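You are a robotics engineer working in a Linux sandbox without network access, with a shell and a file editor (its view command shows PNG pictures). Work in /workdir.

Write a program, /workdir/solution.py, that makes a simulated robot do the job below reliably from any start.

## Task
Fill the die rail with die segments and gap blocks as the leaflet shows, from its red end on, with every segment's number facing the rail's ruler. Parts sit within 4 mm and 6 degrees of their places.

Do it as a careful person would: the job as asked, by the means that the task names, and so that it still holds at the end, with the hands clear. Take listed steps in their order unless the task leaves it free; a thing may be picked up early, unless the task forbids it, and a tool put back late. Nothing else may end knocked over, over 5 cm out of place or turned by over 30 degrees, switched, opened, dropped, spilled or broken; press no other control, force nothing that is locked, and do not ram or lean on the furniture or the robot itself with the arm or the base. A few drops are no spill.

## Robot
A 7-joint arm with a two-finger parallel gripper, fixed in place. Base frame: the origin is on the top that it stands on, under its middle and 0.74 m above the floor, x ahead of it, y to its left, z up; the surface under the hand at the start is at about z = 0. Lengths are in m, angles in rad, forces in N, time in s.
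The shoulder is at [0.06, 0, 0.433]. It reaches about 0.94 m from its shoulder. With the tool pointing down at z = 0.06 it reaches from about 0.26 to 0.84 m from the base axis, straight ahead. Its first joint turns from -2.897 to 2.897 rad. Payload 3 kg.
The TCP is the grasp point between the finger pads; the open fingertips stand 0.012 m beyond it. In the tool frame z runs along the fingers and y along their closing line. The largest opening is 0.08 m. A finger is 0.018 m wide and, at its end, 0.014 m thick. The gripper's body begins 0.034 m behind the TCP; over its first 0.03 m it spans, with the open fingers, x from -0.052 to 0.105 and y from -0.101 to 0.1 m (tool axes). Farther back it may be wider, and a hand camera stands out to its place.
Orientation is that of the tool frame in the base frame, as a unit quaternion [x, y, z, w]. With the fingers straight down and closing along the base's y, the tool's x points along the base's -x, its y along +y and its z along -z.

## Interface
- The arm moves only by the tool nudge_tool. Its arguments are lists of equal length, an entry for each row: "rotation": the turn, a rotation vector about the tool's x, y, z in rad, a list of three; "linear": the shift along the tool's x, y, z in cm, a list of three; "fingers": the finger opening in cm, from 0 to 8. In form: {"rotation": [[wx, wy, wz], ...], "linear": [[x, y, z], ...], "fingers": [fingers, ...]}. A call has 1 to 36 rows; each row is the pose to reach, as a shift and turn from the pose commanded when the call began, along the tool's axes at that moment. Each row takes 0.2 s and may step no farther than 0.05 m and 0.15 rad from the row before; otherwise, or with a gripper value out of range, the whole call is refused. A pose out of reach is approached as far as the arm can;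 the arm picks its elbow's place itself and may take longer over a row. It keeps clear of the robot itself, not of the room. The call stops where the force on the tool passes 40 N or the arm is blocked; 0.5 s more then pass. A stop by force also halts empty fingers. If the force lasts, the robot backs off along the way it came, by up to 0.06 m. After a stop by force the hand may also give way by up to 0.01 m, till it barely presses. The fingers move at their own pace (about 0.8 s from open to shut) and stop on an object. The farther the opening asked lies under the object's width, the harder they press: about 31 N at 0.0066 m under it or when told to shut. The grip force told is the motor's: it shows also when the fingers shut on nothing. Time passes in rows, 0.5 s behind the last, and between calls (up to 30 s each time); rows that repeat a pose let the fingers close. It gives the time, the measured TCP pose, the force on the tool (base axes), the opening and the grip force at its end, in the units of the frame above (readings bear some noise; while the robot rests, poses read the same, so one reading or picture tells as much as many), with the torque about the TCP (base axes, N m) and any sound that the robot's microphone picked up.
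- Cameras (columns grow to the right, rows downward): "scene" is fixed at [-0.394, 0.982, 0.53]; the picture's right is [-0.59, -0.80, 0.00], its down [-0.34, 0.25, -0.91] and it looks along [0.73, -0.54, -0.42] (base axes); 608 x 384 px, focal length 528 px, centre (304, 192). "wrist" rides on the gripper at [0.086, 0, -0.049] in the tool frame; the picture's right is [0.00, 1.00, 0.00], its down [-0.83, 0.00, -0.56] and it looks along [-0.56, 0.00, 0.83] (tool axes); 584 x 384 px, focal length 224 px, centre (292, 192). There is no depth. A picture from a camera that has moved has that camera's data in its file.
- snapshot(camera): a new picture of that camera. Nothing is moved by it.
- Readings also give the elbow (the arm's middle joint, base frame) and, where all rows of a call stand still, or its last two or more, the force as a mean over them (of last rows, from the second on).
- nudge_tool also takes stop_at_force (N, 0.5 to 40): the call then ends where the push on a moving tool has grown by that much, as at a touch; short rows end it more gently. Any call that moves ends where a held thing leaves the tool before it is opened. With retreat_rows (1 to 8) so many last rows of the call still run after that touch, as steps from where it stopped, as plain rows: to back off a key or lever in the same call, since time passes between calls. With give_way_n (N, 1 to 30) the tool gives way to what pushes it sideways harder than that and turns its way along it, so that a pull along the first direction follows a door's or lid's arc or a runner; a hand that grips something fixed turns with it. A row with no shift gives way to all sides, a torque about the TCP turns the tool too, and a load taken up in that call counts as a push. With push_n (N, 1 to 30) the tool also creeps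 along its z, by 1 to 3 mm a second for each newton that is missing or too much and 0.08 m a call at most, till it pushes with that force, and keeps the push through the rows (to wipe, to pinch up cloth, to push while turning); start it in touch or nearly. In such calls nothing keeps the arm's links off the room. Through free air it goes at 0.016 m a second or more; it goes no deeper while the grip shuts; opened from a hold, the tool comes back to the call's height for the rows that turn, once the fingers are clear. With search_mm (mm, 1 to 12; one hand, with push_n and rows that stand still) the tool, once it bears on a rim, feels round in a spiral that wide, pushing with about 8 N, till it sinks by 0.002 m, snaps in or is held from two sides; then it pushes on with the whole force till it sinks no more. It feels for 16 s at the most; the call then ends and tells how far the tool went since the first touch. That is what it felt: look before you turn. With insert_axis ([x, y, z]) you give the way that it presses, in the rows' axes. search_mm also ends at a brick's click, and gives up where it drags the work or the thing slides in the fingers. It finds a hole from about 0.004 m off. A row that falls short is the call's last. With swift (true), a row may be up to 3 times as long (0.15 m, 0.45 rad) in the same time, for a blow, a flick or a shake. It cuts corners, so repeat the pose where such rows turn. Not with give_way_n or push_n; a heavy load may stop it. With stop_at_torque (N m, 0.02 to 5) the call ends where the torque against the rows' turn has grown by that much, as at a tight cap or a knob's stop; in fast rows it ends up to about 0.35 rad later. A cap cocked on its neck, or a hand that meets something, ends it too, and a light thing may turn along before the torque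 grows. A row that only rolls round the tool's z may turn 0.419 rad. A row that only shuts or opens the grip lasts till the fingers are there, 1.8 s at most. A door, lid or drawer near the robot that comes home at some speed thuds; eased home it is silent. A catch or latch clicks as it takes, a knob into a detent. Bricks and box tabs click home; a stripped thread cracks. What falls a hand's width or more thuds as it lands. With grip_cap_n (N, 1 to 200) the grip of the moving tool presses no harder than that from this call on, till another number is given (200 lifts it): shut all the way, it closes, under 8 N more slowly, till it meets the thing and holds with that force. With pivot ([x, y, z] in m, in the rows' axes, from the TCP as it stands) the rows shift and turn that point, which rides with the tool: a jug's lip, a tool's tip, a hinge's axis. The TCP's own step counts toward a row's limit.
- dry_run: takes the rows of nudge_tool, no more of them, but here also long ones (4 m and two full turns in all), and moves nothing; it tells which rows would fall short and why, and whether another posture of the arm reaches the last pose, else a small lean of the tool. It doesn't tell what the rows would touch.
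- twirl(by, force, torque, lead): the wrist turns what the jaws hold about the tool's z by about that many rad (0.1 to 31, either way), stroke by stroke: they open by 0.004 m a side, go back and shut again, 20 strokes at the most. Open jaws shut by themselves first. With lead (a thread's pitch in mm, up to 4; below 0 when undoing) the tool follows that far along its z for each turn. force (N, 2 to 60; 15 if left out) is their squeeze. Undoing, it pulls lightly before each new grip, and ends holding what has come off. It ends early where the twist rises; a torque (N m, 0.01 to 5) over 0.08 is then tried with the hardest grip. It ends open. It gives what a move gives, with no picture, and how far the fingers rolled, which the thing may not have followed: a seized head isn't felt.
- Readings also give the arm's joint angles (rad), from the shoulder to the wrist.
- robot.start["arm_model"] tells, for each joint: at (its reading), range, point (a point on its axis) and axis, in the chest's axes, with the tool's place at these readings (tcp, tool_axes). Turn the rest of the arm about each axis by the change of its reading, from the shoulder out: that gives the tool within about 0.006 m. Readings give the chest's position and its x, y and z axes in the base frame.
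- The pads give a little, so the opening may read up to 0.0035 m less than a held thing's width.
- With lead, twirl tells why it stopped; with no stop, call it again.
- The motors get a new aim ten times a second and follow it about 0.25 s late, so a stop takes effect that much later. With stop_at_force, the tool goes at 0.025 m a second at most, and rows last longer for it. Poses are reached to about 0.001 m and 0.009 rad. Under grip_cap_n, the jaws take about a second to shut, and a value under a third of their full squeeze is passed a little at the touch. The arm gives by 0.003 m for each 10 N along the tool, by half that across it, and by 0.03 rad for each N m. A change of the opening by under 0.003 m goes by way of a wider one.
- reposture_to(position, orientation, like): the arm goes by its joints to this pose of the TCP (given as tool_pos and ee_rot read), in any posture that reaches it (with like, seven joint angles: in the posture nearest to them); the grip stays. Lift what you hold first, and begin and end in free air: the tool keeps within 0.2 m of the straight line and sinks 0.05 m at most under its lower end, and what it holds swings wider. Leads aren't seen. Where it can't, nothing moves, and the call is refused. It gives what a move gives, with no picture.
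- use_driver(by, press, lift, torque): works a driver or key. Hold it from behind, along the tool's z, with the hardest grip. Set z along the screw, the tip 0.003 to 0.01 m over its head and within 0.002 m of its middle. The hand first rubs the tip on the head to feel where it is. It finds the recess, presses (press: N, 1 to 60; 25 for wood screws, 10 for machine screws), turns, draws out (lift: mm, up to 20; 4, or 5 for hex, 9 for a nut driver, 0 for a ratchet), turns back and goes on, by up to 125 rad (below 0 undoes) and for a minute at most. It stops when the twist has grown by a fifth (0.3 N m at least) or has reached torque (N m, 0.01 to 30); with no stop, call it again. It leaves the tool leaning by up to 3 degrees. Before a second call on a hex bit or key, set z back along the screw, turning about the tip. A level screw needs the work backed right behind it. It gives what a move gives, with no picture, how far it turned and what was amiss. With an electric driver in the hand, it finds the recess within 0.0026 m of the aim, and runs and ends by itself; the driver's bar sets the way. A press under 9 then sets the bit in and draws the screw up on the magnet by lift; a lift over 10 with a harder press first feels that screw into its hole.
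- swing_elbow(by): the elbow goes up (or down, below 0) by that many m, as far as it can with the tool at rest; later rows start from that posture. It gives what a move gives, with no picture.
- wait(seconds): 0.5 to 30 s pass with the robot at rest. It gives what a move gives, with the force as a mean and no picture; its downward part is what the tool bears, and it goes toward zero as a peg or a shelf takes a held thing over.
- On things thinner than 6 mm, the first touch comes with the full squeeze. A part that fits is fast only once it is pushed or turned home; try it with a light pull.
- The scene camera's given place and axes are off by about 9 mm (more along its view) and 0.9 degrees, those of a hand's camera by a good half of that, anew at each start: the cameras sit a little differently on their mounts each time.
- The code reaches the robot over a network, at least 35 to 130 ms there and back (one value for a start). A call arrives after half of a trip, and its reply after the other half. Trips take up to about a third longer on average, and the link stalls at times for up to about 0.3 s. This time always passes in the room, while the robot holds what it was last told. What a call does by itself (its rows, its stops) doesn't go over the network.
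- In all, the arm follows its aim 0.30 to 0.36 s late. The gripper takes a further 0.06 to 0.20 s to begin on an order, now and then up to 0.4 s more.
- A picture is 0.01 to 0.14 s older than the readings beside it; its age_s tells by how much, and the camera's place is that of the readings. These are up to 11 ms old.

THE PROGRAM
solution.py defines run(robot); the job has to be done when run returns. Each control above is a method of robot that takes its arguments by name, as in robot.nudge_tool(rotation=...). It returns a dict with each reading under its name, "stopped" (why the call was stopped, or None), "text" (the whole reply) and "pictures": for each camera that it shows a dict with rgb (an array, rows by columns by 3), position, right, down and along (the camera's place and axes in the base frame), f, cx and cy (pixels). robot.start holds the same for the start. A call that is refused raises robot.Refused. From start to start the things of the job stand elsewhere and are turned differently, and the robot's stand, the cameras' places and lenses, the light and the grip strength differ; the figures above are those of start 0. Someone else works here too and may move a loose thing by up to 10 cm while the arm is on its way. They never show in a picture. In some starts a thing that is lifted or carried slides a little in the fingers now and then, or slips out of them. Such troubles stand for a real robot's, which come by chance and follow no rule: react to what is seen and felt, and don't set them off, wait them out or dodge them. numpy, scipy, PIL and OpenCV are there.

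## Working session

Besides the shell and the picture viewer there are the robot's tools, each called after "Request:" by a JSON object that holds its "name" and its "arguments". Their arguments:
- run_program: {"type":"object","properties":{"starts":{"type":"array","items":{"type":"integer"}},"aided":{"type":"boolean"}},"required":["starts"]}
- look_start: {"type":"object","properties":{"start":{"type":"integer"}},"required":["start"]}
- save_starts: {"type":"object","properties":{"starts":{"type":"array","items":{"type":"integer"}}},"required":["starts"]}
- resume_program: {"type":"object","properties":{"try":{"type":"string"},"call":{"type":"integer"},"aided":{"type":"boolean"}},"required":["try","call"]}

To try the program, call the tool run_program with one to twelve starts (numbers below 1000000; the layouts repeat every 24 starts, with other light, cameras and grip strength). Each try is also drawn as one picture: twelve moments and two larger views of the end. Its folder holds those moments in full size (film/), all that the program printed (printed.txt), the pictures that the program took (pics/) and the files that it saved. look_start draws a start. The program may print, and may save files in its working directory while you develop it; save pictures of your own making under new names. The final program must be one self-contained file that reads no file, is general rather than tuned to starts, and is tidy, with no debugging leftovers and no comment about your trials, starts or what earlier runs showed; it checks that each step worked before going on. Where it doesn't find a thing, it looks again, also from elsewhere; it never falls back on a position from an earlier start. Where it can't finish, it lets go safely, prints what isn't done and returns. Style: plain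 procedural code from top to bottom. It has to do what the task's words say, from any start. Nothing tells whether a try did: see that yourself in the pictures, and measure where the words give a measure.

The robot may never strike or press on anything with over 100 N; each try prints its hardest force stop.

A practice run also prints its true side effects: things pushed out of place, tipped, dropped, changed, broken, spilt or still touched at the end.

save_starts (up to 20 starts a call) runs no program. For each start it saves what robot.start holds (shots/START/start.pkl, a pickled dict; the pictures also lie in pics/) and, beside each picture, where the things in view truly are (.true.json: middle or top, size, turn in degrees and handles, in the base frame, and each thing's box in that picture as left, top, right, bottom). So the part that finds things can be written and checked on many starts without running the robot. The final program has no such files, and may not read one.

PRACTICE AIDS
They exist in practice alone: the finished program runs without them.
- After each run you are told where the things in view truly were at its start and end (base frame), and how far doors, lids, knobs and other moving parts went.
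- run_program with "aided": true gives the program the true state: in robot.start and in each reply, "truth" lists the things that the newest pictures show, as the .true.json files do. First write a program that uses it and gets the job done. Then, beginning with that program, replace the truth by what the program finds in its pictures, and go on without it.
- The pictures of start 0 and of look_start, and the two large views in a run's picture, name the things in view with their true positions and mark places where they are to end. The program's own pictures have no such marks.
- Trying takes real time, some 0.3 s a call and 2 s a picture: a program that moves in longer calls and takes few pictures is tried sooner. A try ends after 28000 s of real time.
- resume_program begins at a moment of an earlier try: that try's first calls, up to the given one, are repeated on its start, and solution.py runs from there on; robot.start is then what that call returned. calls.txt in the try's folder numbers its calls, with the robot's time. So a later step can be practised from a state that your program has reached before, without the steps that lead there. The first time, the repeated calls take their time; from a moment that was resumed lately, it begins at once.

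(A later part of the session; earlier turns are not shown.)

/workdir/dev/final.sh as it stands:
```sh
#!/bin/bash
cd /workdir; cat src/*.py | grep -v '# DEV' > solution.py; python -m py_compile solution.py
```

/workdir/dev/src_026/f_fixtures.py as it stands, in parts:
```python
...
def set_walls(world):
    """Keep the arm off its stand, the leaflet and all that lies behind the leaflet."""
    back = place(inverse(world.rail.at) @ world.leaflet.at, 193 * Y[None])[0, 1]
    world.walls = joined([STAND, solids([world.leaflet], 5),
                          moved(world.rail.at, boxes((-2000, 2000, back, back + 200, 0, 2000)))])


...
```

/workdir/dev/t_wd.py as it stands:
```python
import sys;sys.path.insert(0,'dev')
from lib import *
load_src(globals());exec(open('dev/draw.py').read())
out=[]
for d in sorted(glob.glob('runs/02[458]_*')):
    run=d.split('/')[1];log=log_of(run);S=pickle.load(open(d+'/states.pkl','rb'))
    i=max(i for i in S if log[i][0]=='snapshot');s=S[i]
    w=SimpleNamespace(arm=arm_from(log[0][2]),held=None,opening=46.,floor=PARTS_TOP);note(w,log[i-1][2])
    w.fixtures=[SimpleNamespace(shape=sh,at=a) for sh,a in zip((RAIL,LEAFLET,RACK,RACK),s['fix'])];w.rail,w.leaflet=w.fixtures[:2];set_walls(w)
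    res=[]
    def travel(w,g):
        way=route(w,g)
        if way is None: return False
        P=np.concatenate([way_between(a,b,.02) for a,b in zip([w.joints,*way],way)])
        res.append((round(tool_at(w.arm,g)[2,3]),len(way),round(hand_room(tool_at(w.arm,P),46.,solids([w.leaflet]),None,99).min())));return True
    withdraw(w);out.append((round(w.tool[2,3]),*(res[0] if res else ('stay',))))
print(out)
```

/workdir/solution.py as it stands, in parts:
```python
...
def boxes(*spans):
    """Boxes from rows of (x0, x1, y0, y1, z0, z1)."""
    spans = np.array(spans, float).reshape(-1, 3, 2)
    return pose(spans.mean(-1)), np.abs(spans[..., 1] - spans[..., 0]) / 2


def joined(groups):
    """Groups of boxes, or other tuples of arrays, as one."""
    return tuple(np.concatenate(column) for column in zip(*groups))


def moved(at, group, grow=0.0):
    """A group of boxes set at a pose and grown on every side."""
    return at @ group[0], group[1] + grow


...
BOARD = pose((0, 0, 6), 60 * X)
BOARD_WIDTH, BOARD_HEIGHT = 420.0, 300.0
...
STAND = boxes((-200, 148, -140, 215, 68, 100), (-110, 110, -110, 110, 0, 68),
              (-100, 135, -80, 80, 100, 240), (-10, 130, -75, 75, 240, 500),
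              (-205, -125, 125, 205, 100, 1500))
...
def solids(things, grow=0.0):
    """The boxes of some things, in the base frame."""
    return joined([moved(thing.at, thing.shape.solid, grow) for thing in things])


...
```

```bash
cd /workdir && python3 - <<'E'
def sub(f,a,b):
    s=open(f).read();assert s.count(a)==1,(f,a,s.count(a));open(f,'w').write(s.replace(a,b))
f='src/f_fixtures.py'
sub(f,'"""Keep the arm off its stand, the leaflet and all that lies behind the leaflet."""','"""Keep the arm off its stand, the leaflet and all that lies behind it, and well off the leaflet\'s top."""')
sub(f,"    world.walls = joined([STAND, solids([world.leaflet], 5),\n","    top = boxes((-BOARD_WIDTH / 2, BOARD_WIDTH / 2, BOARD_HEIGHT - 80, BOARD_HEIGHT, -5, -5))\n    world.walls = joined([STAND, solids([world.leaflet], 5), moved(world.leaflet.at @ BOARD, top, 18),\n")
E
python3 dev/t_wd.py | grep -c stay; bash dev/final.sh; cp solution.py dev/sol_032.py; wc -l solution.py; grep -c DEV solution.py; awk 'length>120' solution.py | wc -l; md5sum solution.py; diff dev/sol_029.py solution.py
```

```text
0
1801 solution.py
0
0
d92af85c87d43b264fef3221be462437  solution.py
844c844
<     """Keep the arm off its stand, the leaflet and all that lies behind the leaflet."""
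---
>     """Keep the arm off its stand, the leaflet and all that lies behind it, and well off the leaflet's top."""
846c846,847
<     world.walls = joined([STAND, solids([world.leaflet], 5),
---
>     top = boxes((-BOARD_WIDTH / 2, BOARD_WIDTH / 2, BOARD_HEIGHT - 80, BOARD_HEIGHT, -5, -5))
>     world.walls = joined([STAND, solids([world.leaflet], 5), moved(world.leaflet.at @ BOARD, top, 18),
1772a1774,1781
> def withdraw(world):
>     """Lift the hand well clear of the work, as high as there is room for."""
>     for height in (160, 120, 80, 40):
>         joints, found = solve_joints(world.arm, raised(world.tool, height)[None], world.joints[None])
>         if found[0] and room_at(world, joints, world.walls)[0] > 11 and travel(world, joints[0]):
>             return
> 
> 
1779c1788
<     world.aim, home = world.tool, world.joints
---
>     world.aim = world.tool
1792c1801
<     travel(world, home)
---
>     withdraw(world)
```

Request:
{"name": "run_program", "arguments": {"starts": [222,227,213,215,216,217,218,221,226,231,232,244], "aided": false}}

```text
start 222: the program ran to its end; ended at 796 s after 362 calls; force stops 0; side effects: none; picture: runs/032_start222/film.png
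truly, at the start (base frame, m): red die segment middle [0.177, 0.418, 0.021], turned 35.0 degrees; white die segment middle [0.179, 0.354, 0.021], turned -11.0 degrees; gap block middle [0.316, 0.402, 0.015], turned 78.0 degrees; blue die segment middle [0.339, 0.061, 0.021], turned -150.0 degrees; orange die segment middle [0.299, 0.68, 0.021], turned -3.0 degrees; green die segment middle [0.284, -0.031, 0.021], turned -51.0 degrees; gap block middle [0.309, 0.123, 0.015], turned -33.0 degrees; purple die segment middle [0.055, 0.663, 0.021], turned 7.0 degrees; black die segment middle [0.174, 0.516, 0.021], turned 138.0 degrees
truly, at the end (base frame, m): red die segment middle [0.115, 0.509, 0.043], turned -90.0 degrees; white die segment middle [0.115, 0.474, 0.043], turned -90.0 degrees; gap block middle [0.115, 0.451, 0.037], turned -90.0 degrees; blue die segment middle [0.115, 0.419, 0.043], turned -90.0 degrees; orange die segment middle [0.115, 0.392, 0.043], turned -90.0 degrees; green die segment middle [0.115, 0.369, 0.043], turned -90.0 degrees; gap block middle [0.115, 0.342, 0.037], turned -90.0 degrees; purple die segment middle [0.115, 0.317, 0.043], turned -90.0 degrees; black die segment middle [0.115, 0.286, 0.043], turned -90.0 degrees; leaflet middle [0.46, 0.351, 0.133], turned -93.0 degrees; pink die segment middle [0.23, 0.64, 0.03], turned -90.0 degrees
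The rail is filled: red, white, gap, blue, orange, green, gap, purple, black

start 227: the program ran to its end; ended at 713 s after 344 calls; force stops 0; side effects: none; picture: runs/032_start227/film.png
truly, at the start (base frame, m): red die segment middle [0.395, 0.549, 0.021], turned -165.0 degrees; white die segment middle [0.492, 0.016, 0.021], turned -144.0 degrees; gap block middle [0.279, 0.508, 0.015], turned 115.0 degrees; blue die segment middle [0.266, 0.364, 0.021], turned 114.0 degrees; orange die segment middle [0.264, 0.459, 0.016], turned -90.0 degrees; green die segment middle [0.366, 0.298, 0.021], turned 78.0 degrees; gap block middle [0.4, 0.214, 0.015], turned 114.0 degrees; purple die segment middle [0.383, 0.705, 0.021], turned 141.0 degrees; black die segment middle [0.513, -0.071, 0.021], turned -105.0 degrees; leaflet middle [0.574, 0.327, 0.133], turned -79.0 degrees; teal die segment middle [0.33, -0.08, 0.03], turned -90.0 degrees
truly, at the end (base frame, m): red die segment middle [0.215, 0.459, 0.043], turned -90.0 degrees; white die segment middle [0.215, 0.424, 0.043], turned -90.0 degrees; gap block middle [0.215, 0.291, 0.037], turned 90.0 degrees; blue die segment middle [0.215, 0.369, 0.043], turned -90.0 degrees; orange die segment middle [0.215, 0.341, 0.043], turned -90.0 degrees; green die segment middle [0.215, 0.319, 0.043], turned -90.0 degrees; gap block middle [0.215, 0.401, 0.037], turned -90.0 degrees; purple die segment middle [0.215, 0.266, 0.043], turned -90.0 degrees; black die segment middle [0.215, 0.236, 0.043], turned -90.0 degrees; pink die segment middle [0.33, 0.59, 0.03], turned -90.0 degrees; leaflet middle [0.574, 0.327, 0.133], turned -79.0 degrees
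The rail is filled: red, white, gap, blue, orange, green, gap, purple, black

start 213: the program ran to its end; ended at 678 s after 320 calls; force stops 0; side effects: none; picture: runs/032_start213/film.png
truly, at the start (base frame, m): red die segment middle [0.425, -0.324, 0.021], turned 115.0 degrees; white die segment middle [0.274, -0.367, 0.021], turned -115.0 degrees; gap block middle [0.713, -0.086, 0.015], turned 5.0 degrees; blue die segment middle [0.333, -0.225, 0.018], turned -33.0 degrees; orange die segment middle [0.652, -0.346, 0.021], turned -72.0 degrees; green die segment middle [0.185, -0.231, 0.016], turned 87.0 degrees; gap block middle [0.19, -0.431, 0.015], turned 77.0 degrees; purple die segment middle [0.416, -0.234, 0.021], turned -51.0 degrees; black die segment middle [0.093, -0.343, 0.021], turned -174.0 degrees; leaflet middle [0.492, -0.51, 0.133], turned 176.0 degrees; pink die segment middle [0.64, -0.28, 0.03], turned -180.0 degrees
truly, at the end (base frame, m): red die segment middle [0.509, -0.165, 0.043], turned -180.0 degrees; white die segment middle [0.474, -0.165, 0.043], turned -180.0 degrees; gap block middle [0.452, -0.165, 0.037], turned 180.0 degrees; blue die segment middle [0.419, -0.165, 0.043], turned 180.0 degrees; orange die segment middle [0.392, -0.165, 0.043], turned 180.0 degrees; green die segment middle [0.369, -0.165, 0.043], turned 180.0 degrees; gap block middle [0.342, -0.165, 0.037], turned 0.0 degrees; purple die segment middle [0.317, -0.165, 0.043], turned -180.0 degrees; black die segment middle [0.287, -0.165, 0.043], turned -180.0 degrees; pink die segment middle [0.64, -0.28, 0.03], turned -180.0 degrees; leaflet middle [0.492, -0.51, 0.133], turned 176.0 degrees
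The rail is filled: red, white, gap, blue, orange, green, gap, purple, black

start 215: the program ran to its end; ended at 776 s after 365 calls; force stops 1, the hardest at 40 N; side effects: none; picture: runs/032_start215/film.png
truly, at the start (base frame, m): red die segment middle [0.502, 0.273, 0.021], turned 53.0 degrees; white die segment middle [0.347, -0.089, 0.021], turned -98.0 degrees; gap block middle [0.5, 0.134, 0.015], turned 138.0 degrees; blue die segment middle [0.402, -0.026, 0.021], turned -153.0 degrees; orange die segment middle [0.826, 0.329, 0.021], turned -31.0 degrees; green die segment middle [0.455, 0.218, 0.021], turned -13.0 degrees; gap block middle [0.302, 0.061, 0.015], turned 16.0 degrees; purple die segment middle [0.353, 0.126, 0.021], turned 44.0 degrees; black die segment middle [0.439, 0.153, 0.021], turned -151.0 degrees
truly, at the end (base frame, m): red die segment middle [0.476, 0.314, 0.043], turned -135.0 degrees; white die segment middle [0.452, 0.289, 0.043], turned -135.0 degrees; gap block middle [0.436, 0.273, 0.037], turned -135.0 degrees; blue die segment middle [0.413, 0.251, 0.043], turned -135.0 degrees; orange die segment middle [0.393, 0.231, 0.043], turned -135.0 degrees; green die segment middle [0.378, 0.215, 0.043], turned -135.0 degrees; gap block middle [0.358, 0.196, 0.037], turned 45.0 degrees; purple die segment middle [0.341, 0.178, 0.043], turned -135.0 degrees; black die segment middle [0.319, 0.157, 0.043], turned -135.0 degrees; leaflet middle [0.668, -0.01, 0.133], turned -144.0 degrees; pink die segment middle [0.651, 0.325, 0.03], turned -135.0 degrees
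The rail is filled: red, white, gap, blue, orange, green, gap, purple, black

start 216: the program ran to its end; ended at 723 s after 324 calls; force stops 0; side effects: none; picture: runs/032_start216/film.png
truly, at the start (base frame, m): red die segment middle [0.447, 0.752, 0.021], turned 26.0 degrees; white die segment middle [0.4, -0.013, 0.016], turned 103.0 degrees; gap block middle [0.279, 0.71, 0.015], turned 66.0 degrees; blue die segment middle [0.278, 0.453, 0.021], turned -109.0 degrees; orange die segment middle [0.481, 0.593, 0.021], turned -30.0 degrees; green die segment middle [0.415, 0.197, 0.021], turned -4.0 degrees; gap block middle [0.412, 0.122, 0.015], turned -115.0 degrees; purple die segment middle [0.145, 0.62, 0.021], turned 91.0 degrees; black die segment middle [0.365, 0.385, 0.021], turned 144.0 degrees; leaflet middle [0.564, 0.328, 0.133], turned -90.0 degrees; teal die segment middle [0.33, -0.03, 0.03], turned -90.0 degrees
truly, at the end (base frame, m): red die segment middle [0.215, 0.509, 0.043], turned -90.0 degrees; white die segment middle [0.215, 0.474, 0.043], turned -90.0 degrees; gap block middle [0.215, 0.341, 0.037], turned -90.0 degrees; blue die segment middle [0.215, 0.419, 0.043], turned -90.0 degrees; orange die segment middle [0.215, 0.391, 0.043], turned -90.0 degrees; green die segment middle [0.215, 0.369, 0.043], turned -90.0 degrees; gap block middle [0.215, 0.451, 0.037], turned -90.0 degrees; purple die segment middle [0.215, 0.316, 0.043], turned -90.0 degrees; black die segment middle [0.215, 0.286, 0.043], turned -90.0 degrees; leaflet middle [0.564, 0.328, 0.133], turned -90.0 degrees; pink die segment middle [0.33, 0.64, 0.03], turned -90.0 degrees
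The rail is filled: red, white, gap, blue, orange, green, gap, purple, black

start 217: the program ran to its end; ended at 787 s after 371 calls; force stops 0; side effects: none; picture: runs/032_start217/film.png
truly, at the start (base frame, m): red die segment middle [0.413, -0.291, 0.021], turned -89.0 degrees; white die segment middle [0.15, -0.157, 0.021], turned 108.0 degrees; gap block middle [0.653, -0.05, 0.015], turned -109.0 degrees; blue die segment middle [0.36, -0.26, 0.021], turned 177.0 degrees; orange die segment middle [0.665, -0.297, 0.021], turned -145.0 degrees; green die segment middle [0.503, -0.167, 0.016], turned -50.0 degrees; gap block middle [0.08, -0.306, 0.015], turned -47.0 degrees; purple die segment middle [0.595, -0.067, 0.021], turned -163.0 degrees; black die segment middle [0.544, -0.3, 0.016], turned 42.0 degrees; pink die segment middle [0.64, -0.23, 0.03], turned -180.0 degrees
truly, at the end (base frame, m): red die segment middle [0.509, -0.115, 0.043], turned -180.0 degrees; white die segment middle [0.474, -0.115, 0.043], turned -180.0 degrees; gap block middle [0.452, -0.115, 0.037], turned 0.0 degrees; blue die segment middle [0.419, -0.115, 0.043], turned 180.0 degrees; orange die segment middle [0.392, -0.115, 0.043], turned 180.0 degrees; green die segment middle [0.369, -0.115, 0.043], turned 180.0 degrees; gap block middle [0.342, -0.115, 0.037], turned 0.0 degrees; purple die segment middle [0.317, -0.115, 0.043], turned 180.0 degrees; black die segment middle [0.286, -0.115, 0.043], turned -180.0 degrees; pink die segment middle [0.64, -0.23, 0.03], turned -180.0 degrees; leaflet middle [0.415, -0.444, 0.133], turned 179.0 degrees
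The rail is filled: red, white, gap, blue, orange, green, gap, purple, black

start 218: the program ran to its end; ended at 790 s after 374 calls; force stops 0; side effects: none; picture: runs/032_start218/film.png
truly, at the start (base frame, m): red die segment middle [0.638, -0.21, 0.021], turned -165.0 degrees; white die segment middle [0.231, -0.155, 0.021], turned -92.0 degrees; gap block middle [0.85, -0.227, 0.015], turned 39.0 degrees; blue die segment middle [0.471, -0.327, 0.021], turned 111.0 degrees; orange die segment middle [0.794, -0.319, 0.021], turned 86.0 degrees; green die segment middle [0.154, -0.224, 0.021], turned 139.0 degrees; gap block middle [0.193, -0.379, 0.015], turned 105.0 degrees; purple die segment middle [0.416, -0.285, 0.021], turned -179.0 degrees; black die segment middle [0.523, -0.21, 0.021], turned 172.0 degrees; leaflet middle [0.491, -0.515, 0.133], turned -179.0 degrees; teal die segment middle [0.02, -0.28, 0.03], turned -180.0 degrees
truly, at the end (base frame, m): red die segment middle [0.559, -0.165, 0.043], turned -180.0 degrees; white die segment middle [0.524, -0.165, 0.043], turned -180.0 degrees; gap block middle [0.392, -0.165, 0.037], turned 180.0 degrees; blue die segment middle [0.469, -0.165, 0.043], turned 180.0 degrees; orange die segment middle [0.442, -0.165, 0.043], turned 180.0 degrees; green die segment middle [0.419, -0.165, 0.043], turned 180.0 degrees; gap block middle [0.502, -0.165, 0.037], turned 0.0 degrees; purple die segment middle [0.367, -0.165, 0.043], turned 180.0 degrees; black die segment middle [0.337, -0.165, 0.043], turned 180.0 degrees; pink die segment middle [0.69, -0.28, 0.03], turned -180.0 degrees; leaflet middle [0.491, -0.515, 0.133], turned -179.0 degrees
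The rail is filled: red, white, gap, blue, orange, green, gap, purple, black

start 221: the program ran to its end; ended at 811 s after 398 calls; force stops 0; side effects: none; picture: runs/032_start221/film.png
truly, at the start (base frame, m): red die segment middle [0.759, 0.185, 0.016], turned -178.0 degrees; white die segment middle [0.166, -0.071, 0.021], turned -5.0 degrees; gap block middle [0.455, 0.051, 0.015], turned 165.0 degrees; blue die segment middle [0.366, -0.249, 0.021], turned 45.0 degrees; orange die segment middle [0.632, 0.278, 0.021], turned 173.0 degrees; green die segment middle [0.407, -0.159, 0.021], turned 13.0 degrees; gap block middle [0.309, -0.339, 0.015], turned -132.0 degrees; purple die segment middle [0.549, -0.062, 0.021], turned 28.0 degrees; black die segment middle [0.276, -0.07, 0.021], turned 88.0 degrees; leaflet middle [0.722, -0.087, 0.133], turned -133.0 degrees; teal die segment middle [0.177, -0.29, 0.03], turned -135.0 degrees
truly, at the end (base frame, m): red die segment middle [0.477, 0.172, 0.043], turned -135.0 degrees; white die segment middle [0.452, 0.148, 0.043], turned -135.0 degrees; gap block middle [0.358, 0.054, 0.037], turned -135.0 degrees; blue die segment middle [0.413, 0.109, 0.043], turned -135.0 degrees; orange die segment middle [0.393, 0.09, 0.043], turned -135.0 degrees; green die segment middle [0.378, 0.074, 0.043], turned -135.0 degrees; gap block middle [0.436, 0.132, 0.037], turned 45.0 degrees; purple die segment middle [0.341, 0.036, 0.043], turned -135.0 degrees; black die segment middle [0.319, 0.015, 0.043], turned -135.0 degrees; pink die segment middle [0.651, 0.184, 0.03], turned -135.0 degrees; leaflet middle [0.722, -0.087, 0.133], turned -133.0 degrees
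The rail is filled: red, white, gap, blue, orange, green, gap, purple, black

start 226: the program ran to its end; ended at 1018 s after 499 calls; force stops 0; side effects: none; picture: runs/032_start226/film.png
truly, at the start (base frame, m): red die segment middle [0.4, 0.449, 0.021], turned -123.0 degrees; white die segment middle [0.251, 0.049, 0.021], turned -105.0 degrees; gap block middle [0.152, 0.456, 0.015], turned -138.0 degrees; blue die segment middle [0.397, 0.238, 0.021], turned 61.0 degrees; orange die segment middle [0.25, 0.363, 0.016], turned 3.0 degrees; green die segment middle [0.321, 0.223, 0.021], turned -89.0 degrees; gap block middle [0.217, -0.163, 0.015], turned 142.0 degrees; purple die segment middle [0.424, 0.359, 0.021], turned -102.0 degrees; black die segment middle [0.457, -0.023, 0.021], turned -130.0 degrees; leaflet middle [0.587, 0.234, 0.133], turned -90.0 degrees; pink die segment middle [0.33, 0.49, 0.03], turned -90.0 degrees
truly, at the end (base frame, m): red die segment middle [0.215, 0.359, 0.043], turned -90.0 degrees; white die segment middle [0.215, 0.324, 0.043], turned -90.0 degrees; gap block middle [0.215, 0.192, 0.037], turned 90.0 degrees; blue die segment middle [0.215, 0.269, 0.043], turned -90.0 degrees; orange die segment middle [0.215, 0.242, 0.043], turned -90.0 degrees; green die segment middle [0.215, 0.219, 0.043], turned -90.0 degrees; gap block middle [0.215, 0.302, 0.037], turned -90.0 degrees; purple die segment middle [0.215, 0.167, 0.043], turned -90.0 degrees; black die segment middle [0.215, 0.136, 0.043], turned -90.0 degrees; leaflet middle [0.587, 0.234, 0.133], turned -90.0 degrees; pink die segment middle [0.33, 0.494, 0.03], turned -88.0 degrees
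The rail is filled: red, white, gap, blue, orange, green, gap, purple, black

start 231: the program ran to its end; ended at 1090 s after 502 calls; force stops 0; side effects: none; picture: runs/032_start231/film.png
truly, at the start (base frame, m): red die segment middle [0.274, 0.216, 0.021], turned -157.0 degrees; white die segment middle [0.684, 0.353, 0.016], turned 0.0 degrees; gap block middle [0.425, 0.342, 0.015], turned -133.0 degrees; blue die segment middle [0.351, 0.348, 0.016], turned -35.0 degrees; orange die segment middle [0.208, 0.358, 0.021], turned 171.0 degrees; green die segment middle [0.536, 0.226, 0.021], turned 42.0 degrees; gap block middle [0.77, 0.206, 0.015], turned 15.0 degrees; purple die segment middle [0.476, 0.331, 0.021], turned 177.0 degrees; black die segment middle [0.403, 0.232, 0.021], turned 38.0 degrees; teal die segment middle [0.83, 0.28, 0.03], turned 0.0 degrees
truly, at the end (base frame, m): red die segment middle [0.291, 0.165, 0.043], turned 0.0 degrees; white die segment middle [0.326, 0.165, 0.043], turned 0.0 degrees; gap block middle [0.458, 0.165, 0.037], turned 0.0 degrees; blue die segment middle [0.381, 0.165, 0.043], turned 0.0 degrees; orange die segment middle [0.408, 0.165, 0.043], turned 0.0 degrees; green die segment middle [0.431, 0.165, 0.043], turned 0.0 degrees; gap block middle [0.349, 0.165, 0.037], turned 0.0 degrees; purple die segment middle [0.483, 0.165, 0.043], turned 0.0 degrees; black die segment middle [0.514, 0.165, 0.043], turned 0.0 degrees; leaflet middle [0.357, 0.508, 0.133], turned 4.0 degrees
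The rail is filled: red, white, gap, blue, orange, green, gap, purple, black

start 232: the program ran to its end; ended at 556 s after 279 calls; force stops 0; side effects: none; picture: runs/032_start232/film.png
truly, at the start (base frame, m): red die segment middle [0.778, 0.108, 0.021], turned -137.0 degrees; white die segment middle [0.291, -0.284, 0.021], turned -145.0 degrees; gap block middle [0.629, 0.268, 0.015], turned 19.0 degrees; blue die segment middle [0.484, -0.062, 0.021], turned 79.0 degrees; orange die segment middle [0.648, 0.084, 0.021], turned 119.0 degrees; green die segment middle [0.452, 0.041, 0.021], turned -137.0 degrees; gap block middle [0.144, -0.247, 0.015], turned -112.0 degrees; purple die segment middle [0.541, -0.013, 0.021], turned -110.0 degrees; black die segment middle [0.379, -0.016, 0.021], turned 135.0 degrees; leaflet middle [0.597, -0.206, 0.133], turned -144.0 degrees; teal die segment middle [0.177, -0.29, 0.03], turned -135.0 degrees; pink die segment middle [0.651, 0.184, 0.03], turned -135.0 degrees
truly, at the end (base frame, m): red die segment middle [0.477, 0.173, 0.043], turned -135.0 degrees; white die segment middle [0.452, 0.148, 0.043], turned -135.0 degrees; gap block middle [0.436, 0.132, 0.037], turned -135.0 degrees; blue die segment middle [0.413, 0.109, 0.043], turned -135.0 degrees; orange die segment middle [0.394, 0.089, 0.043], turned -135.0 degrees; green die segment middle [0.378, 0.073, 0.043], turned -135.0 degrees; gap block middle [0.358, 0.054, 0.037], turned 45.0 degrees; purple die segment middle [0.34, 0.037, 0.043], turned -135.0 degrees; black die segment middle [0.319, 0.015, 0.043], turned -135.0 degrees; leaflet middle [0.597, -0.206, 0.133], turned -144.0 degrees; pink die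 segment middle [0.651, 0.184, 0.03], turned -135.0 degrees
The rail is filled: red, white, gap, blue, orange, green, gap, purple, black

start 244: the program ran to its end; ended at 995 s after 458 calls; force stops 0; side effects: none; picture: runs/032_start244/film.png
truly, at the start (base frame, m): red die segment middle [0.388, 0.456, 0.021], turned 80.0 degrees; white die segment middle [0.265, 0.233, 0.021], turned -126.0 degrees; gap block middle [0.275, 0.636, 0.016], turned 26.0 degrees; blue die segment middle [0.401, -0.044, 0.016], turned 32.0 degrees; orange die segment middle [0.414, 0.704, 0.021], turned -50.0 degrees; green die segment middle [0.279, 0.077, 0.021], turned -14.0 degrees; gap block middle [0.387, 0.065, 0.015], turned 168.0 degrees; purple die segment middle [0.252, 0.547, 0.021], turned -48.0 degrees; black die segment middle [0.329, 0.316, 0.021], turned 7.0 degrees; leaflet middle [0.554, 0.235, 0.133], turned -99.0 degrees; pink die segment middle [0.33, 0.54, 0.03], turned -90.0 degrees
truly, at the end (base frame, m): red die segment middle [0.215, 0.409, 0.043], turned -90.0 degrees; white die segment middle [0.215, 0.374, 0.043], turned -90.0 degrees; gap block middle [0.215, 0.241, 0.037], turned -90.0 degrees; blue die segment middle [0.215, 0.319, 0.043], turned -90.0 degrees; orange die segment middle [0.215, 0.291, 0.043], turned -90.0 degrees; green die segment middle [0.215, 0.269, 0.043], turned -90.0 degrees; gap block middle [0.215, 0.351, 0.037], turned 90.0 degrees; purple die segment middle [0.215, 0.216, 0.043], turned -90.0 degrees; black die segment middle [0.215, 0.186, 0.043], turned -90.0 degrees; pink die segment middle [0.33, 0.54, 0.03], turned -90.0 degrees; leaflet middle [0.554, 0.235, 0.133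], turned -99.0 degrees
The rail is filled: red, white, gap, blue, orange, green, gap, purple, black
```

```bash
cd /workdir; md5sum solution.py runs/032_start215/solution.py | cut -c1-60; cat runs/032_start215/printed.txt | head -5; grep -v 'snapshot$\|reposture_to$\|nudge_tool$' runs/032_start215/calls.txt | head -3
python3 - <<'E'
import glob,re,os
for d in sorted(glob.glob('runs/025_*'))[:7]+sorted(glob.glob('runs/032_*')):
    s=''.join(l.split()[3][0] for l in open(d+'/calls.txt'))
    carry=len(re.findall(r'(?<!n)nnn(?=r+nnnr)',s)); lift=len(re.findall(r'[rs]n{4,5}r',s))
    t=open(d+'/out.txt').read() if os.path.exists(d+'/out.txt') else None
    print(d[5:],'lost in carry',carry,'at lift',lift,*(['| log:',t.count('abandon'),t.count('pick failed')] if t else []))
E
```

```text
d92af85c87d43b264fef3221be462437  solution.py
d92af85c87d43b264fef3221be462437  runs/032_start215/solution
The rail is filled: red, white, gap, blue, orange, green, gap, purple, black
025_start1007 lost in carry 0 at lift 2 | log: 0 2
025_start172 lost in carry 0 at lift 0 | log: 0 0
025_start173 lost in carry 1 at lift 2 | log: 1 2
025_start178 lost in carry 1 at lift 2 | log: 1 2
025_start182 lost in carry 0 at lift 0 | log: 0 0
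025_start187 lost in carry 0 at lift 0 | log: 0 0
025_start201 lost in carry 0 at lift 2 | log: 0 2
032_start213 lost in carry 0 at lift 0
032_start215 lost in carry 0 at lift 2
032_start216 lost in carry 0 at lift 0
032_start217 lost in carry 0 at lift 2
032_start218 lost in carry 0 at lift 0
032_start221 lost in carry 2 at lift 0
032_start222 lost in carry 0 at lift 1
032_start226 lost in carry 4 at lift 1
032_start227 lost in carry 0 at lift 1
032_start231 lost in carry 6 at lift 2
032_start232 lost in carry 0 at lift 0
032_start244 lost in carry 0 at lift 0
```

View /workdir/runs/032_start215/film.png

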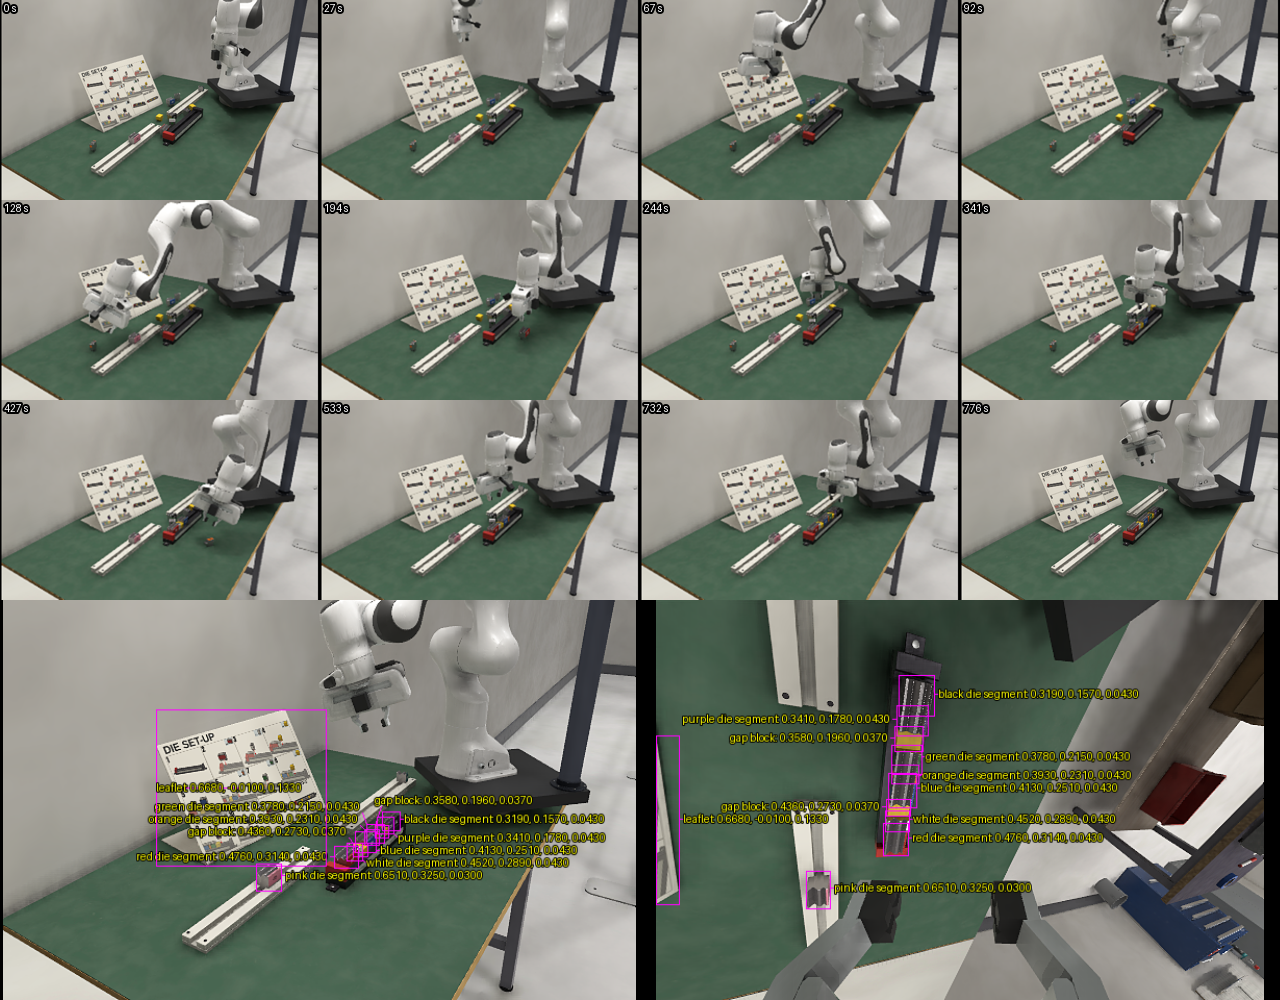

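```bash
cd /workdir && md5sum solution.py dev/sol_032.py && python3 -m py_compile solution.py && wc -l solution.py
```

```text
d92af85c87d43b264fef3221be462437  solution.py
d92af85c87d43b264fef3221be462437  dev/sol_032.py
1801 solution.py
```

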